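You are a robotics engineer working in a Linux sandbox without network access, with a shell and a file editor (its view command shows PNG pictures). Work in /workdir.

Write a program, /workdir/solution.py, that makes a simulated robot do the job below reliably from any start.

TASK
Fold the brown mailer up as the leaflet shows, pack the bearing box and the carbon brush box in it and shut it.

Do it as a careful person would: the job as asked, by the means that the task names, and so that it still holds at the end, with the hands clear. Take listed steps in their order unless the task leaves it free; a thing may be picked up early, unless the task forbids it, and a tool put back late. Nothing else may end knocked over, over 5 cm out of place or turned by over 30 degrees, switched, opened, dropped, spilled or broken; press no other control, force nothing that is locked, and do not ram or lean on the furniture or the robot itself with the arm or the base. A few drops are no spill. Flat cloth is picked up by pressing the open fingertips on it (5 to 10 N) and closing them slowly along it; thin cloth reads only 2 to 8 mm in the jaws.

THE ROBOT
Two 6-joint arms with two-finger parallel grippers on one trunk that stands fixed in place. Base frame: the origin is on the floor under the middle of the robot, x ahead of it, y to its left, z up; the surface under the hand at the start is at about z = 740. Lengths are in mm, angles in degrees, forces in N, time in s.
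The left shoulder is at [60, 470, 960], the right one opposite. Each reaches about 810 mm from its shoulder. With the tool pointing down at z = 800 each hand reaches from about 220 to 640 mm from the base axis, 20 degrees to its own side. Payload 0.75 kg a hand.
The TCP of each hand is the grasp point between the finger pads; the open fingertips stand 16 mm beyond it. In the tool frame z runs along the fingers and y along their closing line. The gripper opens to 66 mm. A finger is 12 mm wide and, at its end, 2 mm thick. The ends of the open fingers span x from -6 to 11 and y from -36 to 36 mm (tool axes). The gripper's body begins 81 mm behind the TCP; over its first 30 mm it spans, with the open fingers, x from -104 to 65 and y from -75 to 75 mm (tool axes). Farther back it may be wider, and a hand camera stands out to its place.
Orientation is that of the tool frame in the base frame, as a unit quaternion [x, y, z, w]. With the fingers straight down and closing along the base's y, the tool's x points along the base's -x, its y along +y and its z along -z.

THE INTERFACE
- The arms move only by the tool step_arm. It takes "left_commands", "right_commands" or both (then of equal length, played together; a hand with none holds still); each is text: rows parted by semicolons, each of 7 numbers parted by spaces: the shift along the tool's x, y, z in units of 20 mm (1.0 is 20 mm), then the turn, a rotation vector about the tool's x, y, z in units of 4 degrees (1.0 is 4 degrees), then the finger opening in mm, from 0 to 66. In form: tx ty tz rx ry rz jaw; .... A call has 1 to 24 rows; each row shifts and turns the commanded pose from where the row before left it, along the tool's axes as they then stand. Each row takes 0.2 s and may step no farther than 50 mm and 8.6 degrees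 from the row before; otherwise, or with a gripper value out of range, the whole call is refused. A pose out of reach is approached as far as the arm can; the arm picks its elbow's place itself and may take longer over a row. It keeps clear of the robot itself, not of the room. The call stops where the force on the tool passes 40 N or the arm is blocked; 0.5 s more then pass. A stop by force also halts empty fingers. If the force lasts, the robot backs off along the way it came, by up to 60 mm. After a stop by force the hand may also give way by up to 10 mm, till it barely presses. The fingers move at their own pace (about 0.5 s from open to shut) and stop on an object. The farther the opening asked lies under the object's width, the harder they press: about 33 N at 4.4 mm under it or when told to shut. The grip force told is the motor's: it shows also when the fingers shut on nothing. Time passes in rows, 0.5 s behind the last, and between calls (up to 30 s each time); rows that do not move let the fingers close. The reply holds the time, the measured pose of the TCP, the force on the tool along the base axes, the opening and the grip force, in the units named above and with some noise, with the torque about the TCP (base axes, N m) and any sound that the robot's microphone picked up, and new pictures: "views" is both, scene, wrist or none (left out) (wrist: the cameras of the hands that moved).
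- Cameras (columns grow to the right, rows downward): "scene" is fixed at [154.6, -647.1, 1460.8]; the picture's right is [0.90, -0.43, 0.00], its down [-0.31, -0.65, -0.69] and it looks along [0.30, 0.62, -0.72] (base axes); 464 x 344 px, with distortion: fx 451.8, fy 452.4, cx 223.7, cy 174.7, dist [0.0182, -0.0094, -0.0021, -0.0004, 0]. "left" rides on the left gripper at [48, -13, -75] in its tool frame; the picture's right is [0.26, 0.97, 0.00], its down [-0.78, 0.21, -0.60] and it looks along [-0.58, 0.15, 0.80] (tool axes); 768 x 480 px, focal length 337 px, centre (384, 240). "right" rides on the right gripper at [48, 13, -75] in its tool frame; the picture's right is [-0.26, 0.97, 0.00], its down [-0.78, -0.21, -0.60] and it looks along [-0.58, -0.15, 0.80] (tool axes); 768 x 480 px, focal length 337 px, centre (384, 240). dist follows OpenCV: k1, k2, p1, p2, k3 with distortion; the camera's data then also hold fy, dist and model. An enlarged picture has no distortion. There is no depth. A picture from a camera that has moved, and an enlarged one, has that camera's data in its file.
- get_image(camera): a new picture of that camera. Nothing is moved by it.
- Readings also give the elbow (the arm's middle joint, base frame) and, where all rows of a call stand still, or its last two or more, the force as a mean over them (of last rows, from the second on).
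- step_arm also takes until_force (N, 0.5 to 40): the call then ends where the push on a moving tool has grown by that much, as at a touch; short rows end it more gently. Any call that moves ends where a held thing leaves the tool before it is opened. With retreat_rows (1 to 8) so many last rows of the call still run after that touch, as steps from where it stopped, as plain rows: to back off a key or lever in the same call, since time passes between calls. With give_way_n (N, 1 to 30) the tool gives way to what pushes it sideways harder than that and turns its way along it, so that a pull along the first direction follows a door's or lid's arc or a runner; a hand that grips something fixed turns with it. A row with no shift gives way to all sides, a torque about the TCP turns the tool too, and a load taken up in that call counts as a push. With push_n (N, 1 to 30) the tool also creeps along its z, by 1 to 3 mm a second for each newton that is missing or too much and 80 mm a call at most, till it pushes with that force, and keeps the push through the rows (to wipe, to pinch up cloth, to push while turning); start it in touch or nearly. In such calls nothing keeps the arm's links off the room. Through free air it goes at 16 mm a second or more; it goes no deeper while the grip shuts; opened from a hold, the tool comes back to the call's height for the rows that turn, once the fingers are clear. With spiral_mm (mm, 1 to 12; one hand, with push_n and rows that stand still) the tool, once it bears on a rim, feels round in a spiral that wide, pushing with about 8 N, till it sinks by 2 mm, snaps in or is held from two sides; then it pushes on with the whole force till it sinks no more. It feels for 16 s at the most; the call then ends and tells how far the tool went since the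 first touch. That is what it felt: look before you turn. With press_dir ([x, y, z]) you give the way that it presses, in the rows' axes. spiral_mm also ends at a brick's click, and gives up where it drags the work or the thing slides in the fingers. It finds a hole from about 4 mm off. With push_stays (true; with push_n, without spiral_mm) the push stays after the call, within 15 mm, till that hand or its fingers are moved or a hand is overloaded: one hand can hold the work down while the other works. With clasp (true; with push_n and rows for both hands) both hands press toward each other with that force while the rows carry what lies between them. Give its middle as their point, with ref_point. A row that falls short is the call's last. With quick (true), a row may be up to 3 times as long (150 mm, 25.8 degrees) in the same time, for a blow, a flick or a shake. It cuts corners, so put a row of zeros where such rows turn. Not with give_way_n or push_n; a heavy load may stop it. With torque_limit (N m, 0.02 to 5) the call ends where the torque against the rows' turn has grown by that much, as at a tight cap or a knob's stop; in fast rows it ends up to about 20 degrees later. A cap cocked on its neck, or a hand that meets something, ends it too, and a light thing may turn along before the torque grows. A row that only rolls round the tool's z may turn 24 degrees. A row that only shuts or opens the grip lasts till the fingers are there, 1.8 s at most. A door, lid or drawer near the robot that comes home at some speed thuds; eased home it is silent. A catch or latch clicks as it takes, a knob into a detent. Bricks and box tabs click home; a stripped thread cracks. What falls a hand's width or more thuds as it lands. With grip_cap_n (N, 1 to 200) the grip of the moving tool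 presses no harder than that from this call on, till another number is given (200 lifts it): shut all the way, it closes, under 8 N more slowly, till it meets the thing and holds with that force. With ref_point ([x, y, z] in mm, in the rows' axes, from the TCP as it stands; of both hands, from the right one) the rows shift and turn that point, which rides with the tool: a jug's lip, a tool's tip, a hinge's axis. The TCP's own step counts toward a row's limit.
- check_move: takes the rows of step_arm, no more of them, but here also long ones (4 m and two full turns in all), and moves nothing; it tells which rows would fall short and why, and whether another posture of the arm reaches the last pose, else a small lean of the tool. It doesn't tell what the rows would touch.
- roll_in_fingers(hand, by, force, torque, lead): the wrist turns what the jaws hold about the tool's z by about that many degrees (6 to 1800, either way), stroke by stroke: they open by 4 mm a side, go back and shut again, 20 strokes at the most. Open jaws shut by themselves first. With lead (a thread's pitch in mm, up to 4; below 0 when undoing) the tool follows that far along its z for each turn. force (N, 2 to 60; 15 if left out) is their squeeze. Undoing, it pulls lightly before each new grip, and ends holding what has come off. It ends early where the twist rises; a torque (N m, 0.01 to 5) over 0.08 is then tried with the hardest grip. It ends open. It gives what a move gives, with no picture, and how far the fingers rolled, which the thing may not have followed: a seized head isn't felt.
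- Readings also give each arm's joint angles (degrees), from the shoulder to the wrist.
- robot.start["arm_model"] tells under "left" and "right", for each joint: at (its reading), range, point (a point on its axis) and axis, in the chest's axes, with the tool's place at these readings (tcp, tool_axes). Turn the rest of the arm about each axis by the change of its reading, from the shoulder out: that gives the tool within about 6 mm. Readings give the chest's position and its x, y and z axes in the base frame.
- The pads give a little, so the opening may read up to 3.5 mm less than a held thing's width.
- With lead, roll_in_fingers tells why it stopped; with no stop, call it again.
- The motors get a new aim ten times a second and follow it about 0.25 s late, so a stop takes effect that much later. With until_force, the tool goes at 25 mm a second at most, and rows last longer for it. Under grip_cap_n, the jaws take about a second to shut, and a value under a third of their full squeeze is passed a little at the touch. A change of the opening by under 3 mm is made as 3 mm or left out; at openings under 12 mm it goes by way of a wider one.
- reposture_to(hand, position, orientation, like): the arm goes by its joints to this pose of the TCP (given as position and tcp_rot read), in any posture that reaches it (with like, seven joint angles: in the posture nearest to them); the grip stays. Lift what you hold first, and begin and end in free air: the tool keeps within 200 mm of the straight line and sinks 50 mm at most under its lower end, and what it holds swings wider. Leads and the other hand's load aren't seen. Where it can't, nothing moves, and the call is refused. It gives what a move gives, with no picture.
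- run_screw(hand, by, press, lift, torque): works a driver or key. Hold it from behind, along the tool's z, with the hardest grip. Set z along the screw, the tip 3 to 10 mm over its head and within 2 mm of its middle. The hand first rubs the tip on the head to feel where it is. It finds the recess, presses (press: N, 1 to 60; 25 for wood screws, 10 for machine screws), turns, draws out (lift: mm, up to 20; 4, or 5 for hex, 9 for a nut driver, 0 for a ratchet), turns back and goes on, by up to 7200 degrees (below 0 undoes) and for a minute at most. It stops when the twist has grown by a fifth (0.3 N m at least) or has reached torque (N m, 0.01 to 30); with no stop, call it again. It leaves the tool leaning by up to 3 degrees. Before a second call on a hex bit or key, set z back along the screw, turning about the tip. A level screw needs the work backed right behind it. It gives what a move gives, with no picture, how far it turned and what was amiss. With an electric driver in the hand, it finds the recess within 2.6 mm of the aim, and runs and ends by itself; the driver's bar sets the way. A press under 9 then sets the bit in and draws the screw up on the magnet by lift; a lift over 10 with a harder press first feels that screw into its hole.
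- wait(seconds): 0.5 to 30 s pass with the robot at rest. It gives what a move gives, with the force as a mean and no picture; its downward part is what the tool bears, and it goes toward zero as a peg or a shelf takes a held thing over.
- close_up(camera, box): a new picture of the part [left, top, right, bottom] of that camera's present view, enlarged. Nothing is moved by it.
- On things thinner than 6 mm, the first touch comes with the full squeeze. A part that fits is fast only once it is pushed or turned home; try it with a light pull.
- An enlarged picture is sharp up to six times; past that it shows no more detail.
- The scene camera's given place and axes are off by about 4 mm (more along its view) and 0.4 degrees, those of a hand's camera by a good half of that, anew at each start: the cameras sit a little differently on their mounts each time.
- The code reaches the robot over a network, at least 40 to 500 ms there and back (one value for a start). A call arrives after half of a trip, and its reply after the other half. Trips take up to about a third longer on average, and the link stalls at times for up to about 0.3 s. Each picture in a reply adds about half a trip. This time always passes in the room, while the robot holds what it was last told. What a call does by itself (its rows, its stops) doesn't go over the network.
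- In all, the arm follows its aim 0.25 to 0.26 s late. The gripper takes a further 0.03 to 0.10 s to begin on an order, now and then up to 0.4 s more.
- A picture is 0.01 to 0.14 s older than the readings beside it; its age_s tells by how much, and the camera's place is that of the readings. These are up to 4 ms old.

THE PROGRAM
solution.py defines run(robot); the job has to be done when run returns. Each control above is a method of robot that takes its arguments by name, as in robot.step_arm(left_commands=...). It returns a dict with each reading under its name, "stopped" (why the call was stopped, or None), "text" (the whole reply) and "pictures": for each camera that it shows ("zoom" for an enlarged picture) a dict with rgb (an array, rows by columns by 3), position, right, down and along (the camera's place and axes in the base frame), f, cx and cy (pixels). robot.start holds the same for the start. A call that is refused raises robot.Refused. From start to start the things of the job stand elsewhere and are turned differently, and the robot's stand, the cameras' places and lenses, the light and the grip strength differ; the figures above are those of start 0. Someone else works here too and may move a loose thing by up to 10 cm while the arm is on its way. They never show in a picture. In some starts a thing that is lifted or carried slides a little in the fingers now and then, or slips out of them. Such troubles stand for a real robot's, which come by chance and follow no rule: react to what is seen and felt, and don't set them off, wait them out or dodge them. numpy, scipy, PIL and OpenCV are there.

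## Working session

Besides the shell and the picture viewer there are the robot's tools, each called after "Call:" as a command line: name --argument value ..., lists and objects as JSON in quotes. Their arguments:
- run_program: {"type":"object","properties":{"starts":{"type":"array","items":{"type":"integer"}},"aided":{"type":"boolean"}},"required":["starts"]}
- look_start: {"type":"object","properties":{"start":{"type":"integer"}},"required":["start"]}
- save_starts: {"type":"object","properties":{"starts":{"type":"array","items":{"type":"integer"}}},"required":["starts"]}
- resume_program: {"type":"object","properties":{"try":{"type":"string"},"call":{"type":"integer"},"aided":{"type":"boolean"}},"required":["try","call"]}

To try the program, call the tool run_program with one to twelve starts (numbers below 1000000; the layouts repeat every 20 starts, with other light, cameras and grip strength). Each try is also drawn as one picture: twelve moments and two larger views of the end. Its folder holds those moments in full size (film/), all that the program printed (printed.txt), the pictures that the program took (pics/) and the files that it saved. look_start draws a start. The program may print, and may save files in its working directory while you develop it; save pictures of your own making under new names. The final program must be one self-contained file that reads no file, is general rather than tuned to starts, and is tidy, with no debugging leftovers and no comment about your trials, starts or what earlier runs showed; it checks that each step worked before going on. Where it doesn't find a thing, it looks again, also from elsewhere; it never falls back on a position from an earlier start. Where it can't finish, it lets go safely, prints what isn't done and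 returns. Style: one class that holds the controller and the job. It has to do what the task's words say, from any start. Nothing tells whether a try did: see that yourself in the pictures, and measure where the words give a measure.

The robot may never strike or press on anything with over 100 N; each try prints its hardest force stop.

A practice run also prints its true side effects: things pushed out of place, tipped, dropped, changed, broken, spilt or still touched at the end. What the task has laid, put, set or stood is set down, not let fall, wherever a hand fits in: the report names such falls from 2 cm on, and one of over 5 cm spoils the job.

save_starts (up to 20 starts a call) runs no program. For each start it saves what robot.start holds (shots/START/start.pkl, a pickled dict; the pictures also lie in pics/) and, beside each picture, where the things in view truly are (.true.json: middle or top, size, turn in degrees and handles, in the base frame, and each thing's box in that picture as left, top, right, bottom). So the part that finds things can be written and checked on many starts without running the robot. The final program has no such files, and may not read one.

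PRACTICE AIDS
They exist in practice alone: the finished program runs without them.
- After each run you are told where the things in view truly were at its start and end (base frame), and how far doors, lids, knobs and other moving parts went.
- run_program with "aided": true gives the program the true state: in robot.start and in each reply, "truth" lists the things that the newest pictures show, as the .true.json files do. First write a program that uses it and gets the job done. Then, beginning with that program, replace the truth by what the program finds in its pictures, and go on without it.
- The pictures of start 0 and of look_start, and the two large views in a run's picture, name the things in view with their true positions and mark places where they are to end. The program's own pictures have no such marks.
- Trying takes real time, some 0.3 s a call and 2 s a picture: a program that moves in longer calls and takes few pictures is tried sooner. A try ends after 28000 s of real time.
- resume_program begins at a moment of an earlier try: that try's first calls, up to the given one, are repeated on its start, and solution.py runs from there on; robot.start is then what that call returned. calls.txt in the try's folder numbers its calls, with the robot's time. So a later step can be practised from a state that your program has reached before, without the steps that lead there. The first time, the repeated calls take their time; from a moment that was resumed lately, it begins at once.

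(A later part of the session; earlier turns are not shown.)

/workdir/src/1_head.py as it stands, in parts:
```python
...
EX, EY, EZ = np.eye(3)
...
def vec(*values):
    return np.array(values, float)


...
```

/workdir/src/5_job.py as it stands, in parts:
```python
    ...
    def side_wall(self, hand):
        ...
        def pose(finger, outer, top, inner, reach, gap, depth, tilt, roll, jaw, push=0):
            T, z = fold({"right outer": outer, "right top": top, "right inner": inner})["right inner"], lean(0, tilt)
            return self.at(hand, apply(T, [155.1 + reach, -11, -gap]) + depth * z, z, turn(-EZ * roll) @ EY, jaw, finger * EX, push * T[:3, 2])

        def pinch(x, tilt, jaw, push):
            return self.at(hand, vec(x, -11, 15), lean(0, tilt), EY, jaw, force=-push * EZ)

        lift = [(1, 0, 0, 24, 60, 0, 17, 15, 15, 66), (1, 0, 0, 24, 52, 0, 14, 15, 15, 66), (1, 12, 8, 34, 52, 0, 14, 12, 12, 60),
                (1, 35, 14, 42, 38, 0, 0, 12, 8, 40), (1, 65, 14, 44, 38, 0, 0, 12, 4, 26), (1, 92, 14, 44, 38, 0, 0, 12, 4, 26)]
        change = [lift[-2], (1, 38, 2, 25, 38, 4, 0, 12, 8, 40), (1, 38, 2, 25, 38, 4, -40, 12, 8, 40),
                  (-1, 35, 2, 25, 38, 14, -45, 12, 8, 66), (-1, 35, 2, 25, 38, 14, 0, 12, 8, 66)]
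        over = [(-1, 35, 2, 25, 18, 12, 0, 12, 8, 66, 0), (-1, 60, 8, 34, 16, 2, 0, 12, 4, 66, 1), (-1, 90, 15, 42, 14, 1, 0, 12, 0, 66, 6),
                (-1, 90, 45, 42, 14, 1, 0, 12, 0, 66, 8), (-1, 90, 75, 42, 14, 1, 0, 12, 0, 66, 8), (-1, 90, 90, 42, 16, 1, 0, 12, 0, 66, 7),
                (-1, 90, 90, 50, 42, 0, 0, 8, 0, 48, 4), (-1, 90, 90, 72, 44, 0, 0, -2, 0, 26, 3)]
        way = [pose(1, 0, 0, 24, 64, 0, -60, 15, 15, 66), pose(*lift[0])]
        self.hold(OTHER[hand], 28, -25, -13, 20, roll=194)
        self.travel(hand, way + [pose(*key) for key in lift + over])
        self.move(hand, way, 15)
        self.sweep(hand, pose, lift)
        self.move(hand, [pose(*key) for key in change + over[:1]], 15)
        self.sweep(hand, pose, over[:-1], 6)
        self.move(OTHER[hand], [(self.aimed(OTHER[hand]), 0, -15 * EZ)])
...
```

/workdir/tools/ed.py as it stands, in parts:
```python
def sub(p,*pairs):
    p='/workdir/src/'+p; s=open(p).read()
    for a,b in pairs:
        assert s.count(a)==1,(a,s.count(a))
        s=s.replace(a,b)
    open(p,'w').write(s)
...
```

```bash
cd /workdir && sed -n 330,499p src/5_job.py; cat src/dev_hooks.py
```

```text
        self.move(hand, [pose(start, 0, wide)], 8)
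        self.goods[name] = None
        self.move(hand, [pose(start, 0)], stay=5, grip_cap_n=20)
        self.move(hand, [pose(start, 85)], 15, gripping=True)
        if abs(self.grip(hand) - width) > 5:
            raise Failed(f"the {name} isn't in the fingers")
        self.travel(hand, delivery)
        self.move(hand, [pose(target, 65)], gripping=True)
        if abs(self.grip(hand) - width) > 5:
            raise Failed(f"the {name} has slipped out")
        try:
            self.check_unmoved(hand)
        except Failed:
            self.travel(hand, [pose(start, 85), pose(start, 0)])
            set_down(start)
            raise
        self.settle(hand)
        set_down(target)

    def choose_sites(self):
        """Chooses the hand that lifts the lid, where the bench is barer, and where the mailer stands for each part of the job."""
        self.bench = [*self.views.values(), *filter(None, [self.look_down(hand, *place) for hand in HANDS for place in ((540, 330), (430, 220))])]
        zone = np.array(list(product(range(450, 600, 10), range(200, 380, 10), [TABLE])))
        card = apply(self.box, surface(self.angles))

        def clutter(hand):
            points = zone * (1, -SIDE[hand], 1)
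            return cluttered(self.bench, points[np.linalg.norm((points[:, None] - card)[..., :2], axis=2).min(1) > 30])

        self.lead = min(HANDS, key=clutter)
        s = -SIDE[self.lead]
        self.sites = dict(creases=on_bench(365, 10 * s, -90), walls=on_bench(388, 30 * s, 12 * s - 90), box=on_bench(385, 5 * s - 5, -88))

    def make_room(self, name):
        """Moves a small box to bare bench nearby if it lies where the blank or a hand is to go."""
        shape, hand, _ = GOODS[name]
        card, stops = surface(self.angles), [self.box, *self.sites.values()]
        reach = list(product(np.arange(120, 290, 20) * SIDE[self.lead], range(115, 240, 20), [0]))
        swept = np.concatenate([apply(blend(a, b, part), card[card[:, 2] < 35]) for a, b in zip(stops, stops[1:]) for part in np.linspace(0, 1, 6)]
                               + [apply(self.sites["walls"], reach)])

        def clearance(place, points=swept):
            return (np.abs(apply(inverse(place), points)[:, :2]) - shape["size"][:2] / 2).max(1)

        def merit(place):
            foot = apply(place, np.array(list(product(np.linspace(-0.7, 0.7, 7), np.linspace(-0.7, 0.7, 7), [0]))) * shape["size"])
            return (min(clearance(place).min(), 32) - 80 * cluttered(self.bench, foot[clearance(self.goods[name], foot) > 12])
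                    - 0.03 * np.linalg.norm(place[:3, 3] - self.goods[name][:3, 3]))

        self.find(name)
        places = [on_bench(x, -y * SIDE[hand], -90) for x in range(290, 551, 10) for y in range(160, 401, 10) if np.hypot(x - 100, y - 470) < 530]
        best = max(places, key=merit)
        if clearance(self.goods[name]).min() > 16 or merit(best) < merit(self.goods[name]) + 4:
            return self.cleared.add(name)
        self.carry(name, best)

    def berth(self, name):
        return self.box @ frame(p=(*GOODS[name][2], BOARD))

    def is_packed(self, name):
        """Whether the small box is seen to lie in its place, clear of where the lid's flaps go."""
        shape, own, _ = GOODS[name]
        if self.goods[name] is None or self.goods[name][2, 3] < TABLE + 1:
            return False
        place = spot(shape, self.views[OTHER[own]], BOARD, self.berth(name))
        self.goods[name] = self.berth(name) if place is None else place
        x, y, _ = apply(inverse(self.box) @ self.goods[name], shape["corners"][:, 1:]).T
        return place is not None and np.abs(x).max() < 76 and y.min() > -45 and near(self.berth(name), place, (9, 15, 9), 181)

    # ---------------------------------------------------------------- the job

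    def back_off(self):
        """Lets go and draws both hands back."""
        for hand in sorted(set(HANDS) - set(self.parked), key=lambda hand: -self.force[hand][2]):
            with suppress(Failed):
                if self.reply[hand + "_grip_width"] > 2:
                    self.move(hand, [(self.tool(hand), 66, NO_FORCE)], stay=3, grip_cap_n=200)
                if self.tool(hand)[2, 3] < 960:
                    self.withdraw(hand)

    def endure(self, action):
        """Runs the action, and backs off if it fails; tells if it ran through."""
        try:
            action()
            return True
        except (Failed, self.robot.Refused) as trouble:
            print("Trouble:", trouble)
            self.back_off()
            return False

    def attempt(self, action, worked=()):
        self.endure(action)
        if self.calibrated and not any(self.endure(partial(self.look, worked)) for _ in range(2)):
            raise Failed("the mailer is lost from sight")

    def achieve(self, what, done, action, worked=(), tries=4):
        """Does the action, with the mailer at its site, till a look shows that it is done."""
        for self.tries in range(tries):
            if done():
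                return
            for _ in range(5):
                if self.site is not None and not near(self.site, self.box, (16, 9, 9), 4):
                    self.attempt(self.shift if self.angles["front"] > 60 and not self.rocked else self.drag)
            self.attempt(action, worked)
        if not done():
            raise Failed(f"{what} didn't work")

    def bend(self, least, action, tries=4):
        """Does the action till these creases are bent by at least so much."""
        self.achieve("bending the " + " and the ".join(least), lambda: all(self.angles[name] >= least[name] for name in least),
                     action, least, tries)

    def prepare(self):
        self.achieve("calibrating the arms", lambda: self.calibrated, self.calibrate)
        self.bend({"back": 13}, partial(self.start_crease, list(product(HANDS, (vec(102, 108.3, 0), vec(-102, 108.3, 0)))), EY, 52), 8)
        self.achieve("looking over the bench", lambda: self.sites, self.choose_sites)
        for name in GOODS:
            self.achieve(f"moving the {name} aside", lambda: name in self.cleared, partial(self.make_room, name), tries=5)
        self.site = self.sites["creases"]
        for hand in HANDS:
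            self.bend({hand + " inner": 14}, partial(self.start_crease, [(hand, vec(207.4, 0, 0))], EX, 56, 8, 25, 2), 8)

    def raise_walls(self):
        self.site = self.sites["walls"]
        self.bend({"front": 11}, partial(self.start_crease, list(product(HANDS, (vec(60, -111.4, 0), vec(-60, -111.4, 0)))), -EY, 55), 8)
        self.bend({"front": 84}, partial(self.front_wall, OTHER[self.lead]))
        self.bend({"back": 30}, partial(self.lift_lid, self.lead))
        self.bend({"back": 84}, partial(self.back_wall, self.lead))

    def turn_ears_in(self):
        self.site = self.sites["box"]
        for hand in HANDS:
            ears = hand + " front ear", hand + " back ear"
            self.bend(dict.fromkeys(ears, 55), partial(self.ears, hand))
            for angles in self.angles, self.seen:
                angles.update(dict.fromkeys(ears, 88))

    def roll_sides(self):
        for hand in HANDS:
            clicks = self.clicks
            self.bend({hand + " outer": 78}, partial(self.side_wall, hand))
            self.achieve(f"locking the {hand} side wall", lambda: hand in self.pressed and self.clicks >= clicks + 2, partial(self.lock_side, hand))

    def pack(self):
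        for name in GOODS:
            self.achieve(f"packing the {name}", partial(self.is_packed, name), lambda: self.carry(name, self.berth(name)), tries=6)

    def close(self):
        self.bend({"tuck": 42}, self.tuck)
        for hand in reversed(HANDS):
            self.bend({hand + " wing": 78}, partial(self.wing, hand))
        self.bend({"lid": 80, "tuck": 70}, self.shut)

    def run(self):
        stages = {"starting the creases": self.prepare, "raising the front and back walls": self.raise_walls,
                  "turning the ears in": self.turn_ears_in, "rolling the side walls over": self.roll_sides,
                  "packing the two boxes": self.pack, "shutting the lid": self.close}
        for what in list(stages):
            try:
                stages[what]()
            except Failed as trouble:
                self.back_off()
                print(f"Stopped, as {trouble}. Not done: {', '.join(stages)}.")
                return
            del stages[what]
        print("The mailer is folded, packed and shut.")


def run(robot):
    MailerPacker(robot).run()
import os, pickle, time
NAMES = {'front wall': 'front', 'back wall': 'back', 'lid': 'lid', 'tuck flap': 'tuck'}
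for s_ in HANDS:
    NAMES.update({s_ + ' ' + a: s_ + ' ' + b for a, b in (('front ear', 'front ear'), ('back ear', 'back ear'), ('outer wall', 'outer'), ('wall top', 'top'), ('inner wall', 'inner'), ('lid wing', 'wing'))})
NAMES = {'brown mailer ' + k: v for k, v in NAMES.items()}
def short(n): return ''.join(w[0] for w in n.split()) if ' ' in n else n[0].upper()
def fmt(v, n=0): return '(' + ','.join(f'{x:.{n}f}' for x in v) + ')'
def note(*a):
    with open('dev.txt', 'a') as f: _print(*a, file=f)
_print = print
def print(*a):
    note('PRINT', *a); _print(*a)
class Dev(MailerPacker):
    worked = None; ncall = 0; W = np.eye(4); stage = ''; op = ''; depth = 0
    def call(s, name, **a):
        try: r = super().call(name, **a)
        except s.robot.Refused as e: note('REFUSED', name, fmt(a.get('like', [])), e); raise
        s.ncall += 1
        for t in r.get('truth') or []:
            if r.get('pictures'): s.truth[t['name']] = dict(t, call=s.ncall)
        if 'out of reach' in r.get('text', ''): note('  ', s.ncall, r['text'][r['text'].index('out of reach'):][:200].split('\n')[0])
        if r.get('heard') or r.get('stopped'): note('  ', s.ncall, r.get('heard') or '', r.get('stopped') or '')
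        with open('log.pkl', 'ab') as f:
            pickle.dump(dict(n=s.ncall, name=name, op=s.op, args=a, reply={k: v for k, v in r.items() if k not in ('pictures', 'text', 'truth')}, box=s.box, goal=dict(s.goal), force=dict(s.force),
                             tool={h: s.tool(h) for h in HANDS}, aimed={h: s.aimed(h) for h in HANDS}, jaw=dict(s.jaw)), f)
        return r
    def save(s, rgb, kind, **meta):
        os.makedirs('my', exist_ok=True); f = f'my/{s.ncall:04d}_{kind}'
        cv2.imwrite(f + '.jpg', np.ascontiguousarray(np.asarray(rgb)[:, :, ::-1]).astype(np.uint8), [cv2.IMWRITE_JPEG_QUALITY, 97, cv2.IMWRITE_JPEG_SAMPLING_FACTOR, cv2.IMWRITE_JPEG_SAMPLING_FACTOR_444])
        pickle.dump(dict(meta, box=s.box, angles=dict(s.angles), seen=dict(s.seen), truth=dict(s.truth), W=s.W, op=s.op, n=s.ncall, worked=s.worked, parked=list(s.parked), goods=dict(s.goods)), open(f + '.pkl', 'wb'))
    def picture(s, hand):
        v = super().picture(hand); s.save(v['rgb'], hand, view={k: x for k, x in v.items() if k != 'rgb'}, q=s.joints(hand), errors=s.errors[hand], tool=s.tool(hand)); return v
    def true_place(s, name='brown mailer'):
        t = s.truth[name]; return s.W @ on_bench(*t['centre'][:2], t['yaw'])
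    def peek(s, tag=''):
        c = s.scene; v = dict(c, eye=frame(square(np.array([c['right'], c['down'], c['along']]).T), c['position'])); P = apply(s.box, (0, 20, 50)); u = project(v, P); w = 230 * c['f'] / np.linalg.norm(P - v['eye'][:3, 3])
        r = s.call('close_up', camera='scene', box=[int(x) for x in (max(0, u[0] - w), max(0, u[1] - w * .75), min(464, u[0] + w), min(344, u[1] + w * .75))])
        s.save(r['pictures']['zoom']['rgb'], 'zoom')
        if s.truth:
            B = inverse(s.box); t = s.truth['brown mailer']
            note('   peek', s.ncall, tag, ' '.join(f"{short(v)}{s.truth[k]['now']:.0f}" for k, v in NAMES.items() if s.truth.get(k, {}).get('call') == s.ncall), 'box', fmt(np.array(place_of(B @ s.true_place()))), 'tilt', t['tilt'],
                 *[f"{h[0]}F{fmt(B[:3, :3] @ s.reply[h + '_force'])} w{s.reply[h + '_grip_width']:.0f} err{fmt(B[:3, :3] @ apply(s.tool(h) - s.aimed(h), TIP))}" for h in HANDS if h not in s.parked])
    def sweep(s, hand, pose, keys, step=10):
        if s.op not in OPT.get('peek', '').split(','): return super().sweep(hand, pose, keys, step)
        for a, b in zip(keys, keys[1:]): super().sweep(hand, pose, [a, b], step); s.peek(fmt(b[:5]))
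    def calibrate(s):
        super().calibrate()
        if s.truth: s.W = np.eye(4); s.W = s.box @ inverse(s.true_place())
        note('  errors', fmt(s.errors['left'], 1), fmt(s.errors['right'], 1), 'W', fmt(place_of(s.W), 1))
    def look(s, worked=()):
        n0 = s.ncall; expected = dict(s.angles); trouble = None
        s.worked = list(worked)
        try: super().look(worked)
        except Failed as e:
            if not OPT.get('truth'): raise
            note('  LOOK FAILED'); s.survey(); s.box = s.true_place()
        s.worked = None
        text = f'  look {s.ncall} t{s.reply["time_s"]:.0f} ' + fmt(place_of(s.box)) + (' off' + fmt(place_of(inverse(s.true_place()) @ s.box), 1) if s.truth else '')
        text += ' ROCKED' * s.rocked
        for k, v in NAMES.items():
            t = s.truth.get(k); fresh = t and t['call'] > n0
            if v in worked or (fresh and abs(t['now'] - s.angles[v]) > 4) or (not fresh and abs(expected[v] - s.angles[v]) > 4): text += f" {short(v)}{s.angles[v]:.0f}" + (f"/{t['now']:.0f}" if fresh else '/?')
        note(text)
    def spot_note(s, name):
        if s.goods.get(name) is not None and name in s.truth:
            d = np.array(place_of(inverse(s.true_place(name)) @ s.goods[name])); d[2] = (d[2] + 45) % 90 - 45
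            note('  ', name, fmt(place_of(s.goods[name])), 'off', fmt(d, 1), 'age', s.ncall - s.truth[name]['call'])
    def find(s, name): super().find(name); s.spot_note(name)
    def is_packed(s, name):
        ok = super().is_packed(name)
        note('   packed?', name, ok, 'truly', fmt(place_of(inverse(s.box) @ s.true_place(name)), 1) if name in s.truth else ''); s.spot_note(name); return ok
    def choose_sites(s): super().choose_sites(); note('   lead', s.lead)
    def attempt(s, action, worked=()):
        s.op = getattr(action, 'func', action).__name__
        d = {k: v for k, v in s.__dict__.items() if k not in ('robot', 'views', 'bench')}; d['reply'] = {k: v for k, v in s.reply.items() if k != 'pictures'}
        os.makedirs('state', exist_ok=True); pickle.dump(d, open(f'state/{s.ncall}.pkl', 'wb'))
        note(f'[{s.ncall}]', s.op, *[a for a in getattr(action, 'args', ()) if isinstance(a, str)], *[short(w) for w in worked], f'try{s.tries}')
        super().attempt(action, worked)
STAGES = ['prepare', 'raise_walls', 'turn_ears_in', 'roll_sides', 'pack', 'close']
def staged(name):
    def f(s):
        if s.stage and STAGES.index(name) < STAGES.index(s.stage): return
        if STAGES.index(name) > STAGES.index(OPT.get('last', 'close')): raise Failed('dev stop')
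        s.stage = name; getattr(MailerPacker, name)(s)
    return f
for n_ in STAGES: setattr(Dev, n_, staged(n_))
def run(robot):
    t = time.process_time()
    if OPT.get('resume'):
        folder, n = next(r.split('/') for r in OPT['resume'].split(',') if r.split('/')[0].split('_')[1] == os.getcwd().split('_')[-1])
        s = Dev.__new__(Dev); s.__dict__.update(pickle.load(open(f'/workdir/runs/{folder}/state/{n}.pkl', 'rb')))
        s.robot = robot; s.reply.update(robot.start); s.bench = []
        for k, v in MailerPacker(type('R', (), dict(start=pickle.load(open('/workdir/shots/17/start.pkl', 'rb'))))).__dict__.items(): s.__dict__.setdefault(k, v)
        s.survey()
    else:
        s = Dev(robot); s.truth = {t['name']: dict(t, call=0) for t in robot.start.get('truth', [])}; s.scene = {k: v for k, v in robot.start['pictures']['scene'].items() if k != 'rgb'}
    try:
        exec(OPT.get('do', 's.run()'))
    except Exception:
        import traceback; print(traceback.format_exc()[-900:])
    note('cpu', round(time.process_time() - t), 'time', s.reply['time_s'], 'calls', s.ncall)
```

```bash
cd /workdir && cat tools/dv.sh tools/lg.py tools/ed.py tools/build.py; ls tools exp runs | head -120
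```

```text
#!/bin/bash
# dv.sh run [from call]: compact dev.txt
for d in /workdir/runs/$1*; do echo "== $(basename $d)"; sed -e 's/: the force on the tool passed its limit at/ F/; s/ (the readings are from after the stop)//; s/; the commanded pose is now the measured one//; s/the held thing left the tool/left tool/' $d/dev.txt | grep -v "^PRINT Trouble: a move was stopped\|^  errors" | awk -v from=${2:-0} '/^\[/{n=substr($1,2)+0; if(n>=from)on=1} on' | sed -e ':a;N;$!ba;s/\n  */ |/g' | cut -c1-${3:-330}; done
"""lg.py RUNFOLDER from to : per call, for hands that moved: tip in mailer frame, miss, force felt, push, jaw, width, grip"""
import sys,pickle,glob
exec(open('/workdir/src/1_head.py').read())
def load(run):
    d=glob.glob(f'/workdir/runs/{run}*')[0]; L=[]
    with open(d+'/log.pkl','rb') as f:
        while True:
            try: L.append(pickle.load(f))
            except EOFError: return L
def f(v,n=0): return '('+','.join(f'{x:.{n}f}' for x in v)+')'
if __name__=='__main__':
  for e in load(sys.argv[1]):
    if int(sys.argv[2])<=e['n']<=int(sys.argv[3]) and (e['name'] not in('get_image','close_up','wait') or e['args'].get('seconds',0)>1):
        r=e['reply']; B=inverse(e['box']); t=f"{e['n']} {r['time_s']:.0f} {e['name'][:4]}"
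        for h in HANDS:
            if h+'_commands' in e['args'] or e['args'].get('hand')==h or (len(sys.argv)>4 and e['name']!='get_image'):
                t+=f" {h[0]}{f(apply(B@e['tool'][h],TIP))} e{f(B[:3,:3]@apply(e['tool'][h]-e['aimed'][h],TIP),1)} F{f(B[:3,:3]@r[h+'_force'])} p{f(B[:3,:3]@e['force'][h])} j{e['jaw'][h]:.0f}/{r[h+'_grip_width']:.1f} g{r[h+'_finger_force']:.0f}"
        print(t,(r.get('stopped') or '')[:50],r.get('heard') or '')
def sub(p,*pairs):
    p='/workdir/src/'+p; s=open(p).read()
    for a,b in pairs:
        assert s.count(a)==1,(a,s.count(a))
        s=s.replace(a,b)
    open(p,'w').write(s)
def block(p,start,end,new):
    """replaces from start up to (not including) end"""
    p='/workdir/src/'+p; s=open(p).read(); assert s.count(start)==1,(start,s.count(start)); i=s.index(start); j=s.index(end,i+1) if end else len(s)
    open(p,'w').write(s[:i]+new+s[j:])
"""build.py [dev [resume state pkl] [first stage] [last stage]] -> solution.py"""
import sys,glob
s=''.join(open(f).read() for f in sorted(glob.glob('/workdir/src/[0-9]_*.py')))
if len(sys.argv)>1 and sys.argv[1]=='dev':
    s+='\n\nOPT=%r\n'%dict(a.split('=',1) for a in sys.argv[2:])+open('/workdir/src/dev_hooks.py').read()
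open('/workdir/solution.py','w').write(s); compile(s,'solution.py','exec'); print(len(s.split('\n')),'lines')
exp:
crease.py
spy.py

runs:
002_start0
003_start13
004_start15
004_start2
004_start7
005_start13
006_start15
007_start15
008_start15
009_start15
010_start17
011_start15
011_start17
011_start3
012_start17
013_start17
014_start17
015_start17
016_start17
017_start17
018_start17
019_start17
020_start17
021_start17
022_start17
023_start17
024_start17
025_start17
026_start17
027_start17
028_start17
029_start17
030_start17
031_start17
032_start17
033_start17
034_start17
035_start17
036_start17
037_start17
038_start17
039_start17
040_start17
041_start17
042_start17
043_start17
044_start17
045_start17
046_start17
047_start17
048_start17
049_start17
050_start17
051_start17
052_start17
053_start17
054_start17
055_start17
056_start17
057_start17
058_start17
059_start17
060_start17
061_start17
062_start17
063_start17
064_start17
064_start18
064_start2
064_start3
064_start6
064_start9
065_start17
065_start2
065_start6
065_start9
066_start17
066_start18
066_start2
066_start3
067_start17
068_start17
069_start17
070_start0
070_start1
070_start2
070_start3
070_start4
070_start5
070_start6
070_start7
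070_start8
070_start9
071_start8
072_start8
073_start3

tools:
a1.py
a2.py
build.py
cal1.py
cal2.py
cal3.py
creases.py
dry.py
dry2.py
dv.sh
ed.py
env.py
false.py
fine.py
force.py
geo.py
grip.py
```

```bash
cd /workdir && cat runs/073_start3/dev.txt | cut -c1-260; ls runs/073_start3/my | head -60
```

```text
[629] side_wall left lo try0
   peek 641 (1,0,0,24,52) F89 B86 lfe90 lbe88 lo0 lt-0 li19 lw1 rfe90 rbe88 ro0 rt-0 box (1,-0,-0) tilt 0 lF(-9,-4,4) w66 err(-6,0,-1) rF(-6,5,25) w0 err(0,0,0)
   peek 643 (1,12,8,34,52) F89 B86 lfe90 lbe88 lo6 lt9 li40 lw1 rfe90 rbe88 ro0 rt-0 box (1,-0,-0) tilt 0 lF(-2,1,-3) w59 err(-2,0,1) rF(-7,6,24) w0 err(0,-0,0)
   peek 645 (1,35,14,42,38) F89 B86 lfe90 lbe88 lo26 lt14 li52 lw1 rfe90 rbe88 ro0 rt-0 box (1,-0,-0) tilt 0 lF(-5,-1,1) w41 err(-3,1,-1) rF(-7,7,24) w0 err(0,-0,0)
   peek 647 (1,65,14,44,38) F89 B86 lfe90 lbe88 lo56 lt13 li54 lw1 rfe90 rbe88 ro0 rt-0 box (1,-0,-0) tilt 0 lF(-6,-3,1) w26 err(-2,1,1) rF(-7,7,22) w0 err(1,-0,0)
   peek 649 (1,92,14,44,38) F89 B86 L-1 lfe90 lbe89 lo83 lt13 li55 lw1 rfe90 rbe88 ro0 box (2,-1,-0) tilt 0 lF(-5,-2,1) w26 err(-1,1,2) rF(-7,7,22) w0 err(1,-1,0)
   peek 652 (-1,60,8,34,16) F89 B86 lfe90 lbe88 lo62 lt3 li35 lw1 rfe90 rbe88 ro0 rt-0 box (2,-1,-0) tilt 0 lF(-3,-2,-0) w66 err(0,-1,1) rF(-6,5,23) w0 err(1,-0,1)
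   peek 654 (-1,90,15,42,14) F89 B86 lfe90 lbe90 lo90 lt7 li44 lw1 rfe90 rbe88 ro0 rt-0 box (2,-1,-0) tilt 0 lF(-5,-3,2) w66 err(0,-2,-1) rF(-6,5,23) w0 err(1,-1,1)
   peek 656 (-1,90,45,42,14) F89 B86 lfe90 lbe90 lo90 lt20 li68 lw1 rfe90 rbe88 ro0 rt-0 box (2,-1,-0) tilt 0 lF(-3,-5,7) w66 err(-1,-2,-0) rF(-6,6,22) w0 err(1,-1,1)
   peek 658 (-1,90,75,42,14) F89 B86 lfe89 lbe89 lo83 lt20 li111 lw1 rfe90 rbe88 ro0 rt-0 box (2,-1,-0) tilt 0 lF(2,-2,8) w66 err(-5,-1,-2) rF(-7,5,22) w0 err(1,-1,1)
   peek 660 (-1,90,90,42,16) F89 B86 lfe89 lbe89 lo87 lt19 li122 lw1 rfe90 rbe88 ro0 rt-0 box (2,-1,-0) tilt 0 lF(2,-3,10) w66 err(-4,-1,1) rF(-8,5,22) w0 err(1,-1,1)
   peek 662 (-1,90,90,50,42) F89 B87 lfe90 lbe89 lo89 lt16 li133 lw1 rfe90 rbe88 ro0 rt-0 box (2,-1,-0) tilt 0 lF(-3,-2,2) w48 err(-5,-0,-2) rF(-6,4,22) w0 err(2,-1,0)
   peek 665 (-1,90,90,72,44) F89 B87 lfe90 lbe90 lo90 lt22 li136 lw1 rfe90 rbe88 ro0 rt-0 box (0,-1,-0) tilt 0 lF(-0,-3,4) w27 err(0,0,4) rF(-1,-0,2) w0 err(0,-2,1)
   peek 667 (86,-2,3,0) F89 B87 lfe90 lbe90 lo91 lt46 li127 lw1 rfe90 rbe88 ro0 rt-0 box (1,-1,-0) tilt 0 lF(-0,3,2) w12 err(-1,2,4) rF(2,0,4) w0 err(0,-1,1)
   peek 669 (89,10,3,-2) F89 B87 lfe90 lbe90 lo90 lt53 li123 lw1 rfe90 rbe88 ro0 rt-0 box (1,-0,-0) tilt 0 lF(7,6,0) w11 err(2,2,3) rF(-0,1,9) w0 err(0,-1,1)
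   peek 671 (90,-4,3,10) F89 B87 lfe90 lbe90 lo90 lt60 li120 lw1 rfe90 rbe88 ro0 rt-0 box (-1,-2,-0) tilt 0 lF(-5,-3,11) w8 err(-0,-0,2) rF(0,0,2) w0 err(-1,-3,1)
   peek 673 (90,-4,3,16) F89 B87 lfe90 lbe90 lo90 lt60 li120 lw1 rfe90 rbe88 ro0 rt-0 box (-1,-2,-0) tilt 0 lF(1,2,19) w8 err(-1,-0,2) rF(-1,0,3) w0 err(-1,-3,1)
   peek 675 (90,0,30,0) F89 B87 lfe90 lbe90 lo90 lt46 li118 lw1 rfe90 rbe88 ro0 rt-0 box (-1,-2,-0) tilt 0 lF(5,3,-2) w31 err(1,-2,-2) rF(-1,0,4) w0 err(-1,-3,1)
  look 687 t963 (381,-10,-88) off(-0.3,-0.0,0.6) lo52/52 lt17/31 li171/77
cpu 1 time 963.3 calls 687
0627_left.jpg
0627_left.pkl
0629_right.jpg
0629_right.pkl
0634_left.jpg
0634_left.pkl
0641_zoom.jpg
0641_zoom.pkl
0643_zoom.jpg
0643_zoom.pkl
0645_zoom.jpg
0645_zoom.pkl
0647_zoom.jpg
0647_zoom.pkl
0649_zoom.jpg
0649_zoom.pkl
0652_zoom.jpg
0652_zoom.pkl
0654_zoom.jpg
0654_zoom.pkl
0656_zoom.jpg
0656_zoom.pkl
0658_zoom.jpg
0658_zoom.pkl
0660_zoom.jpg
0660_zoom.pkl
0662_zoom.jpg
0662_zoom.pkl
0665_zoom.jpg
0665_zoom.pkl
0667_zoom.jpg
0667_zoom.pkl
0669_zoom.jpg
0669_zoom.pkl
0671_zoom.jpg
0671_zoom.pkl
0673_zoom.jpg
0673_zoom.pkl
0675_zoom.jpg
0675_zoom.pkl
0685_left.jpg
0685_left.pkl
0687_right.jpg
0687_right.pkl
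```

```bash
cd /workdir && for s in 0 2 3 4 6 7 9; do echo == $s; grep -A6 "side_wall\|lock_side" runs/070_start$s/dev.txt | grep -v "^--" | cut -c1-170 | grep "side_wall\|lock_side\|click\|look" | head -14; done; cat dev/model.py | head -80; cat tools/geo.py | head -80
```

```text
== 0
[605] side_wall left lo try0
  look 645 t955 (381,-12,-89) off(-1.3,-0.4,-0.5) lo53/52 li163/79 rfe88/93
[645] side_wall left lo try1
  look 688 t1030 (385,-18,-92) off(-0.8,0.2,-0.3) lo51/52 lt31/4 li163/78 rfe88/92
  look 705 t1054 (386,-12,-89) off(-0.6,0.3,0.1) lt31/4 li163/78 rfe88/92
[705] side_wall left lo try2
  look 747 t1129 (385,-9,-89) off(-1.1,0.4,-0.2) lo53/52 lt32/18 li70/82 rfe88/92
[747] side_wall left lo try3
  look 788 t1202 (386,-15,-92) off(-0.1,-0.1,-0.5) lfe88/93 lo51/52 lt32/3 li71/82 rfe88/92
== 2
[578] side_wall left lo try0
   605 click, click 
  look 619 t909 (380,-6,-86) off(0.5,-1.4,0.2) lo89/90 lt98/82 li87/98
[619] lock_side left try0
  look 637 t932 (380,-4,-86) off(0.1,-1.3,0.1) lt98/86 li88/93
[637] side_wall right ro try0
   666 click, click 
  look 679 t1005 (376,-4,-87) off(0.0,-0.7,0.6) lt98/86 li88/93 ro91/90 rt99/82 ri86/97
  look 700 t1032 (386,-7,-88) off(-0.8,-0.5,0.6) lt97/86 li88/93 rt99/82 ri86/97
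[700] lock_side right try0
  look 716 t1052 (385,-9,-88) off(-0.0,-1.6,0.7) lt98/86 li88/93 rt98/90
  look 744 t1090 (385,-9,-88) off(0.1,-1.5,0.7) lt97/86 li87/93 rt98/90
== 3
[625] side_wall left lo try0
  look 665 t958 (382,-10,-89) off(0.6,-0.4,0.4) lo52/52 lt27/31 li164/77
[665] side_wall left lo try1
  look 707 t1030 (385,-16,-91) off(0.5,-0.7,0.6) lo51/52 lt27/4 li164/76
[707] side_wall left lo try2
  look 752 t1108 (384,-16,-91) off(0.8,-0.7,0.6) lo52/52 lt25/14 li77/88
[752] side_wall left lo try3
  look 793 t1179 (388,-21,-95) off(-0.9,0.2,0.3) lo52/52 lt25/4 li77/88 ri15/19
== 4
[657] side_wall left lo try0
   684 click, click 
  look 698 t1145 (381,2,-87) off(1.1,-0.0,0.2) lo88/90 lt98/81 li87/98
[698] lock_side left try0
  look 714 t1168 (380,4,-87) off(0.6,-0.1,0.3)
[714] side_wall right ro try0
   740 click, click 
  look 754 t1240 (379,4,-87) off(0.3,1.1,-0.0) ro90/90 rt99/83
[754] lock_side right try0
  look 772 t1266 (378,2,-87) off(0.2,0.9,0.0)
  look 797 t1305 (378,2,-87) off(-0.3,-0.3,-0.1)
== 6
[735] side_wall left lo try0
   761 click, click 
  look 775 t1392 (379,-9,-87) off(-0.3,-1.1,-0.3) lo88/90 lt102/81 li83/98
[775] lock_side left try0
  look 793 t1421 (379,-8,-87) off(0.7,-1.1,-0.2) lt93/87
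[793] side_wall right ro try0
   821 click, click 
  look 835 t1508 (378,-7,-86) off(-0.7,-0.3,0.2) lt93/86 ro90/90 rt95/81 ri91/98
[835] lock_side right try0
  look 851 t1533 (376,-10,-87) off(-0.3,-0.7,0.0) lt93/86 ri91/86
  look 879 t1580 (377,-10,-87) off(-0.1,-0.4,-0.1) lt93/86 ri91/86
== 7
[500] side_wall left lo try0
   527 click, click 
  look 541 t1033 (382,2,-87) off(0.8,0.4,-0.3) lo89/90 lt96/80 li89/100
[541] lock_side left try0
  look 557 t1059 (381,6,-87) off(0.5,0.9,-0.0) li89/85
[557] side_wall right ro try0
   583 click, click 
  look 597 t1142 (378,5,-87) off(0.4,0.3,0.3) ro89/90 rt95/83 ri89/96
[597] lock_side right try0
  look 615 t1172 (378,4,-88) off(-0.1,1.0,0.2) rt95/89
  look 638 t1214 (378,4,-88) off(0.1,1.1,0.2) rt95/89
== 9
[624] side_wall left lo try0
   652 click, click 
  look 667 t1051 (380,-15,-89) off(-0.1,-1.2,0.5) lo89/90 lt103/83 li82/96
[667] lock_side left try0
  look 685 t1075 (380,-13,-89) off(0.3,-1.8,0.4) lt98/88 li86/91
[685] side_wall right ro try0
  look 726 t1152 (379,-15,-89) off(0.8,-0.4,0.2) lt99/88 li86/91 ro62/61 rw30/88
[726] side_wall right ro try1
  look 768 t1232 (380,-10,-87) off(1.3,-1.2,0.2) lt99/88 li86/91 ro68/72 rt32/8 ri84/103 rw30/87
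[768] side_wall right ro try2
  look 814 t1312 (380,-7,-86) off(0.9,-0.2,-0.3) lt99/88 li86/91 ro66/70 rt31/7 ri84/104 rw32/87
[814] side_wall right ro try3
  look 857 t1389 (380,-3,-85) off(0.9,-1.3,0.1) lt99/88 li86/91 ro71/74 rt31/9 ri84/101 rw34/86
from core import *

BOARD = 3.0
# The right half of the blank, in mm from the middle of its floor: for each panel the one it hangs on, a point of its
# crease, the way it lies from there, and its outline.
HALF_BLANK = {
    "floor": (None, (0, 0), (0, 0), [(93.2, -56.5), (93.2, 56.5)]),
    "front": ("floor", (0, -56.5), (0, -1), [(0, -100.5), (5.4, -102), (9.3, -106), (10.8, -111.4), (90, -111.4), (90, -56.5)]),
    "back": ("floor", (0, 56.5), (0, 1), [(90, 56.5), (90, 111.7)]),
    "lid": ("back", (0, 111.7), (0, 1), [(82, 111.7), (82, 221.1)]),
    "tuck": ("lid", (0, 221.1), (0, 1), [(77.3, 221.1), (77.3, 247.5), (75.6, 256), (70.8, 263), (63.7, 267.8), (55.3, 269.5)]),
    "wing": ("lid", (82, 0), (1, 0), [(82, 114.3), (89, 115.3), (96, 118.5), (104, 125.5), (113, 137.5), (127.3, 160.5),
                                      (127.3, 198), (82, 214.5)]),
    "front ear": ("front", (90, 0), (1, 0), [(90, -109), (116.5, -107.5), (142, -93.5), (142, -63.5), (138, -59.6), (90, -59.6)]),
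    "back ear": ("back", (90, 0), (1, 0), [(90, 59.6), (138, 59.6), (142, 63.5), (142, 93.5), (116.5, 107.5), (90, 109)]),
    "outer": ("floor", (93.2, 0), (1, 0), [(93.2, -57.7), (148.3, -57.7), (148.3, 57.7), (93.2, 57.7)]),
    "top": ("outer", (148.3, 0), (1, 0), [(148.3, -54), (155.1, -53.6), (155.1, 53.6), (148.3, 54)]),
    "inner": ("top", (155.1, 0), (1, 0), [(155.1, -53.6), (207.4, -50.7), (207.4, 50.7), (155.1, 53.6)]),
}


def unfold_blank():
    """All panels by name, each after the one it hangs on: (parent, point of the crease, its axis, outline)."""
    panels = {}
    for name, (parent, point, way, outline) in HALF_BLANK.items():
        right = np.array([(x, y, BOARD / 2) for x, y in outline])
        left = (right * (-1, 1, 1))[::-1]
        if not way[0]:
            panels[name] = parent, vec(*point, BOARD / 2), np.cross((*way, 0), EZ), np.r_[right, left[:-1] if right[0, 0] == 0 else left]
            continue
        for hand, corners in zip(HANDS, (left, right)):
            s = SIDE[hand]
            panels[f"{hand} {name}"] = (parent if parent in panels else f"{hand} {parent}",
                                        vec(s * point[0], 0, BOARD / 2), -s * EY, corners)
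    return panels


PANELS = unfold_blank()


def fold_blank(angles):
    """For each panel, the frame that takes it from the flat blank to where these angles of the creases put it."""
    frames = {}
    for name, (parent, point, axis, _) in PANELS.items():
        frames[name] = frames[parent] @ about(axis, point, angles.get(name, 0.0)) if parent else np.eye(4)
    return frames


def spots(outline, step):
    """Points that cover a panel of the flat blank."""
    low, high = outline.min(0), outline.max(0)
    grid = [(x, y) for x in np.arange(low[0] + step / 2, high[0], step) for y in np.arange(low[1] + step / 2, high[1], step)]
    contour = outline[:, :2].astype(np.float32)
    inner = [(x, y, BOARD / 2) for x, y in grid if cv2.pointPolygonTest(contour, (float(x), float(y)), False) > 0]
    return np.array(inner + [p for a, b in zip(outline, np.roll(outline, 1, 0)) for p in np.linspace(a, b, int(np.linalg.norm(b - a) / step) + 2)[1:]])


SPOTS = {name: spots(panel[3], 22) for name, panel in PANELS.items()}


def surface(angles):
    return np.concatenate([apply(T, SPOTS[name]) for name, T in fold_blank(angles).items()])
import sys,pickle; sys.path[:0]=['/workdir/dev','/workdir/tools']
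from job import *
np.set_printoptions(suppress=True,precision=1,linewidth=200)
def hexa(lo,hi,step):
    """surface points of a solid between two rectangles (x0,x1,y0,y1,z)"""
    lo,hi=np.array(lo,float),np.array(hi,float); P=[]
    n=max(1,int(abs(hi[4]-lo[4])/step))
    for k in range(n+1):
        x0,x1,y0,y1,z=lo+(hi-lo)*k/n
        xs=np.linspace(x0,x1,int((x1-x0)/step)+2); ys=np.linspace(y0,y1,int((y1-y0)/step)+2)
        P+=[(x,y,z) for i,x in enumerate(xs) for j,y in enumerate(ys) if k in(0,n) or i in(0,len(xs)-1) or j in(0,len(ys)-1)]
    return np.array(P)
SEC=[(-.5,10,0,1.7,16),(-4,12,.9,5.8,6),(-10,17,2.2,12,-10),(-18,23,4,21,-30),(-27,29,5,26,-50),(-27,29,5,30,-72)]
FT=hexa(SEC[0],SEC[1],1.5); FF=np.concatenate([hexa(a,b,2.5) for a,b in zip(SEC[1:],SEC[2:])])
def box(x0,x1,y0,y1,z0,z1,step=5): return hexa((x0,x1,y0,y1,z0),(x0,x1,y0,y1,z1),step)
BODY=dict(rail=box(-30,30,-75,75,-72,-103),cam=box(38,65,-28,28,-68,-98),d405=np.r_[box(-118,-60,-21,21,-93,-140),box(-60,-30,-15,15,-90,-125)],wrist=box(-35,35,-38,38,-103,-215,8))
def parts(jaw):
    d=dict(BODY); o=vec(0,jaw/2,0)
    d['tip']=np.r_[FT+o,(FT+o)*[1,-1,1]]; d['fing']=np.r_[FF+o,(FF+o)*[1,-1,1]]
    return d
DF={}
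for n,(_,_,_,c) in PANELS.items():
    I=np.ones((1400,1400),np.uint8); cv2.fillPoly(I,[np.round(c[:,:2]*2+700).astype(np.int32)],0); DF[n]=cv2.distanceTransform(I,cv2.DIST_L2,5)/2
def sh(n): return ''.join(w[0] for w in n.split()) if ' ' in n else n
def clear(T,jaw,angles,box=None):
    """T: tool in box frame"""
    F=fold_blank(angles); out={}
    for k,P in parts(jaw).items():
        W=apply(T,P); out[k,'table']=W[:,2].min()
        if box is not None: out[k,'stand']=np.hypot(np.maximum(apply(box,W)[:,0]-178,0),np.maximum(W[:,2]-93,0)).min()-15
        for n,G in F.items():
            q=apply(inverse(G),W); u=np.clip(np.round(q[:,:2]*2+700).astype(int),0,1399)
            out[k,sh(n)]=np.hypot(DF[n][u[:,1],u[:,0]],np.abs(q[:,2]-1.5)).min()-1.5
    return out
def between_hands(A,ja,B,jb):
    from scipy.spatial import cKDTree
    a=apply(A,np.concatenate(list(parts(ja).values()))[::3]); b=apply(B,np.concatenate(list(parts(jb).values()))[::3]); return cKDTree(a).query(b)[0].min()
def text(c,lim=8): return ' '.join(f'{a}-{b}:{v:.0f}' for (a,b),v in sorted(c.items(),key=lambda e:e[1]) if v<lim and not(a in('tip','fing') and b in('table','floor') and v>1))
def offline(x0=415,y0=0,yaw=-90,state='/workdir/runs/031_start17/state_back.pkl'):
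    import exp
    class Rb: start={}
    d=exp.D.begin(Rb,state); d.box=frame(turn([0,0,yaw]),[x0,y0,740]); d.errors={h:np.zeros(20) for h in HANDS}; return d
def report(d,hand,path,angles,other=None,lim=8,tags=None):
    try: q=d.posture(hand,path)
    except Failed as e: print(e); q=None
    B=inverse(d.box)
    for i,(T,jaw,_) in enumerate(path):
        a=angles[i] if isinstance(angles,list) else angles
        s=''
        if q is not None:
            q=d.solve(hand,T,q); w=apply(T,[0,0,-184]); s=f"q{q.round().astype(int)} R{np.hypot(w[0]-60,abs(w[1]+SIDE[hand]*470)):.0f}"
        if other is not None: s+=f" hands{between_hands(T,jaw,*other[:2]):.0f}"
        print(tags[i] if tags else i,s,text(clear(B@T,jaw,a,d.box),lim))
def draw(items,views=((0,90),(90,90),(-50,55)),size=420,scale=1.0,centre=(40,0,80)):
    """items: list of (angles,[(T in box frame,jaw),...]) -> view/g.png ; one row per view"""
    rows=[]
    for az,t in views:
        R=aim(heading(az+180,t),y=-EZ); row=[]
        for angles,hands in items:
            I=np.full((size,size,3),255,np.uint8); pr=lambda P:((P-centre)@R)
            pts=[];cols=[]
            for n,G in fold_blank(angles).items():
                c=pr(apply(G,PANELS[n][3])); cv2.polylines(I,[np.round(c[:,:2]*scale+size/2).astype(np.int32)],True,(0,90,190),1,cv2.LINE_AA)
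            for k,(T,jaw) in enumerate(hands):
                for n,P in parts(jaw).items():
                    u=np.round(pr(apply(T,P))[:,:2]*scale+size/2).astype(int); u=u[(u.min(1)>=0)&(u.max(1)<size)]; I[u[:,1],u[:,0]]=(0,0,0) if k==0 else (0,140,0)
            row.append(I)
        rows.append(np.hstack(row))
    cv2.imwrite('/workdir/view/g.png',np.vstack(rows))

# ---- fast scoring
CO=dict(rail=box(-30,30,-75,75,-72,-103,12),cam=box(38,65,-28,28,-68,-98,11),d405=np.r_[box(-118,-60,-21,21,-93,-140,12),box(-60,-30,-15,15,-90,-125,12)],wrist=box(-35,35,-38,38,-103,-215,16))
COB=np.concatenate(list(CO.values())); COF=np.concatenate([hexa(a,b,7) for a,b in zip(SEC[2:],SEC[3:])])
def room(T,jaw,angles,skip=(),fingers=True):
    """least clearance of the body (and upper fingers) from the panels and the table; T in box frame"""
    P=COB
    if fingers: o=vec(0,jaw/2,0); P=np.r_[COB,COF+o,(COF+o)*[1,-1,1]]
    W=apply(T,P); best=W[:,2].min(); who='table'
    for n,G in fold_blank(angles).items():
        if n=='floor': continue
```

```bash
cd /workdir && cat > /tmp/e.py <<'EOF'
exec(open('tools/ed.py').read())
sub('5_job.py',
('''jaw, finger * EX, push * T[:3, 2])''','''jaw, finger * EX,
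                           push * T[:3, :3] @ vec(0.4, 0, 1))'''),
('''        over = [(-1, 35, 2, 25, 18, 12, 0, 12, 8, 66, 0), (-1, 60, 8, 34, 16, 2, 0, 12, 4, 66, 1), (-1, 90, 15, 42, 14, 1, 0, 12, 0, 66, 6),
                (-1, 90, 45, 42, 14, 1, 0, 12, 0, 66, 8), (-1, 90, 75, 42, 14, 1, 0, 12, 0, 66, 8), (-1, 90, 90, 42, 16, 1, 0, 12, 0, 66, 7),
''','''        over = [(-1, 35, 2, 25, 12, 12, 0, 12, 8, 66, 0), (-1, 60, 4, 30, 8, 2, 0, 12, 4, 66, 1), (-1, 90, 12, 38, 6, 1, 0, 12, 0, 66, 6),
                (-1, 90, 40, 42, 6, 1, 0, 12, 0, 66, 12), (-1, 90, 70, 42, 9, 1, 0, 12, 0, 66, 10), (-1, 90, 90, 42, 15, 1, 0, 12, 0, 66, 7),
'''))
EOF
python3 /tmp/e.py && python3 tools/build.py dev resume=070_start3/625 peek=side_wall "do=s.attempt(partial(s.side_wall,'left'),['left outer'])"
```

```text
1500 lines
```

Call:
resume_program --try "070_start3" --call 625 --aided true

```text
start 3: the program ran to its end; ended at 968 s after 62 calls; force stops 0; side effects: none; picture: runs/074_start3/film.png
truly, at the start (base frame, mm): brown mailer middle [400.0, -139.0, 741.0], turned -92.0 degrees; bearing box middle [515.0, 159.0, 749.0], turned -105.0 degrees; brown mailer inside top [404.0, -139.0, 743.0], turned -92.0 degrees; carbon brush box middle [510.0, -423.0, 748.0], turned -62.0 degrees; brown mailer right inner wall middle [393.0, -321.0, 741.0], turned to 0.0 degrees (shut 90.0, open 0.0); brown mailer right wall top middle [394.0, -291.0, 741.0], turned to 0.0 degrees (shut 90.0, open 0.0); brown mailer right outer wall middle [395.0, -260.0, 741.0], turned to -0.0 degrees (shut 90.0, open 0.0); brown mailer right back ear middle [478.0, -257.0, 741.0], turned to 0.0 degrees (shut 90.0, open 0.0); brown mailer right front ear middle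 [313.0, -250.0, 741.0], turned to -0.0 degrees (shut 90.0, open 0.0); brown mailer left inner wall middle [407.0, 43.0, 741.0], turned to 0.0 degrees (shut 90.0, open 0.0); brown mailer left wall top middle [405.0, 13.0, 741.0], turned to 0.0 degrees (shut 90.0, open 0.0); brown mailer left front ear middle [321.0, -21.0, 741.0], turned to -0.0 degrees (shut 90.0, open 0.0); brown mailer left outer wall middle [404.0, -18.0, 741.0], turned to -0.0 degrees (shut 90.0, open 0.0); brown mailer right lid wing middle [563.0, -247.0, 741.0], turned to 0.0 degrees (shut 90.0, open 0.0); green plug middle [398.0, -568.0, 770.0], turned -90.0 degrees; brown plug middle [436.0, -568.0, 770.0], turned -90.0 degrees
truly, at the end (base frame, mm): brown mailer middle [377.0, -13.0, 741.0], turned -89.0 degrees; bearing box middle [538.0, 187.0, 749.0], turned -90.0 degrees; brown mailer inside top [381.0, -13.0, 743.0], turned -89.0 degrees; carbon brush box middle [510.0, -423.0, 748.0], turned -62.0 degrees; brown mailer left lid wing middle [435.0, 91.0, 853.0], turned to 1.2 degrees (shut 90.0, open 0.0); brown mailer right lid wing middle [440.0, -113.0, 853.0], turned to 0.0 degrees (shut 90.0, open 0.0); brown mailer left wall top middle [375.0, 78.0, 797.0], turned to 80.2 degrees (shut 90.0, open 0.0); brown mailer right inner wall middle [380.0, -193.0, 751.0], turned to 19.2 degrees (shut 90.0, open 0.0); brown mailer tuck flap middle [441.0, -11.0, 930.0], turned to -0.0 degrees (shut 90.0, open 0.0); brown mailer left outer wall middle [375.0, 81.0, 769.0], turned to 89.6 degrees (shut 90.0, open 0.0); brown mailer left front ear middle [343.0, 77.0, 768.0], turned to 89.5 degrees (shut 90.0, open 0.0); brown mailer right front ear middle [346.0, -103.0, 768.0], turned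 to 90.2 degrees (shut 90.0, open 0.0); brown mailer right wall top middle [380.0, -165.0, 742.0], turned to -0.1 degrees (shut 90.0, open 0.0); brown mailer left inner wall middle [375.0, 74.0, 771.0], turned to 98.9 degrees (shut 90.0, open 0.0); brown mailer left back ear middle [408.0, 78.0, 769.0], turned to 89.5 degrees (shut 90.0, open 0.0); brown mailer right back ear middle [411.0, -103.0, 769.0], turned to 87.9 degrees (shut 90.0, open 0.0)
truly, parts that move: brown mailer right inner wall turns from 90 (shut) to 0 (open) degrees: 0 at the start, 0 to 19.2 on the way, 19.2 at the end; brown mailer right wall top turns from 90 (shut) to 0 (open) degrees: 0 at the start, -0.1 to 0 on the way, -0.1 at the end; brown mailer right outer wall turns from 90 (shut) to 0 (open) degrees: -0 at the start, -0 to 0.5 on the way, 0.5 at the end; brown mailer right back ear turns from 90 (shut) to 0 (open) degrees: 0 at the start, 0 to 88 on the way, 87.9 at the end; brown mailer right front ear turns from 90 (shut) to 0 (open) degrees: -0 at the start, -0 to 90.4 on the way, 90.2 at the end; brown mailer left inner wall turns from 90 (shut) to 0 (open) degrees: 0 at the start, 0 to 110.3 on the way, 98.9 at the end; brown mailer left wall top turns from 90 (shut) to 0 (open) degrees: 0 at the start, -0.2 to 91.2 on the way, 80.2 at the end; brown mailer left front ear turns from 90 (shut) to 0 (open) degrees: -0 at the start, -0 to 90.1 on the way, 89.5 at the end
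```

```bash
cd /workdir && cat runs/074_start3/dev.txt | sed -e 's/F89 B8. //; s/lw1 rfe90 rbe88 ro0 rt-0//' | cut -c1-220
```

```text
[629] side_wall left lo try0
   peek 641 (1,0,0,24,52) lfe90 lbe88 lo-0 lt-0 li19  box (1,-0,-0) tilt 0 lF(-9,-5,4) w66 err(-6,-0,-1) rF(-6,7,26) w0 err(1,0,1)
   peek 643 (1,12,8,34,52) lfe90 lbe88 lo6 lt9 li41  box (1,-0,-0) tilt 0 lF(-2,-1,-2) w60 err(-2,-0,1) rF(-8,7,25) w0 err(1,-0,0)
   peek 645 (1,35,14,42,38) lfe90 lbe88 lo26 lt14 li52  box (1,-0,-0) tilt 0 lF(-4,-2,1) w40 err(-3,1,-1) rF(-8,7,24) w0 err(1,-0,0)
   peek 647 (1,65,14,44,38) lfe90 lbe88 lo57 lt13 li54  box (1,-0,-0) tilt 0 lF(-5,-2,1) w26 err(-2,1,1) rF(-8,7,23) w0 err(1,-0,0)
   peek 649 (1,92,14,44,38) L-1 lfe90 lbe89 lo84 lt13 li54 lw1 rfe90 rbe88 ro0 box (1,-0,-0) tilt 0 lF(-4,-2,1) w26 err(-1,0,2) rF(-7,6,24) w0 err(1,-1,1)
   peek 652 (-1,60,4,30,8) lfe90 lbe88 lo62 lt3 li34  box (2,-1,-0) tilt 0 lF(-3,-3,1) w66 err(1,-1,0) rF(-7,5,24) w0 err(1,-1,0)
   peek 654 (-1,90,12,38,6) lfe90 lbe90 lo90 lt7 li39  box (2,-1,-0) tilt 0 lF(-7,-3,2) w66 err(4,-2,1) rF(-6,5,23) w0 err(2,-1,0)
   peek 656 (-1,90,40,42,6) lfe90 lbe90 lo90 lt19 li57  box (2,-1,-0) tilt 0 lF(-6,-1,7) w66 err(3,-2,0) rF(-5,6,22) w0 err(2,-1,0)
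   peek 658 (-1,90,70,42,9) lfe90 lbe89 lo88 lt67 li55  box (2,-1,-0) tilt 0 lF(-2,-3,8) w66 err(-1,-2,-2) rF(-7,5,23) w0 err(2,-1,0)
   peek 660 (-1,90,90,42,15) lfe89 lbe89 lo85 lt74 li60  box (2,-1,-0) tilt 0 lF(-1,-3,8) w66 err(-2,1,1) rF(-7,6,21) w0 err(2,-1,0)
   peek 662 (-1,90,90,50,42) lfe89 lbe89 lo88 lt88 li60  box (2,-1,-0) tilt 0 lF(-3,-3,2) w48 err(-3,-1,-2) rF(-6,5,23) w0 err(2,-1,0)
   peek 665 (-1,90,90,72,44) lfe89 lbe89 lo89 lt91 li71  box (1,-1,-0) tilt 0 lF(-2,-3,5) w27 err(0,-1,2) rF(1,-1,3) w0 err(1,-1,0)
   peek 667 (86,-2,3,0) lfe90 lbe90 lo90 lt70 li110  box (2,-0,-1) tilt 0 lF(1,3,-2) w9 err(-1,2,4) rF(3,-2,7) w0 err(2,-1,0)
   peek 669 (89,10,3,-2) lfe90 lbe90 lo90 lt68 li110  box (2,-0,-0) tilt 0 lF(8,5,-2) w11 err(3,1,3) rF(0,1,9) w0 err(1,-1,1)
   670 click, click 
   peek 671 (90,-4,3,10) lfe90 lbe90 lo90 lt81 li100  box (0,-1,-0) tilt 0 lF(-5,-3,11) w9 err(1,-1,2) rF(-0,-0,1) w0 err(-0,-3,1)
   peek 673 (90,-4,3,16) lfe90 lbe90 lo90 lt81 li100  box (0,-1,-0) tilt 0 lF(1,3,19) w9 err(0,-1,2) rF(-1,-1,4) w0 err(-0,-3,0)
   peek 675 (90,0,30,0) lfe90 lbe90 lo90 lt80 li99  box (0,-1,-0) tilt 0 lF(4,3,-3) w30 err(-0,-1,-1) rF(1,-2,5) w0 err(-0,-3,0)
  look 687 t968 (382,-11,-89) off(0.1,-0.5,0.3) lo90/90 lt98/80 li87/99
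cpu 1 time 967.7 calls 687
```

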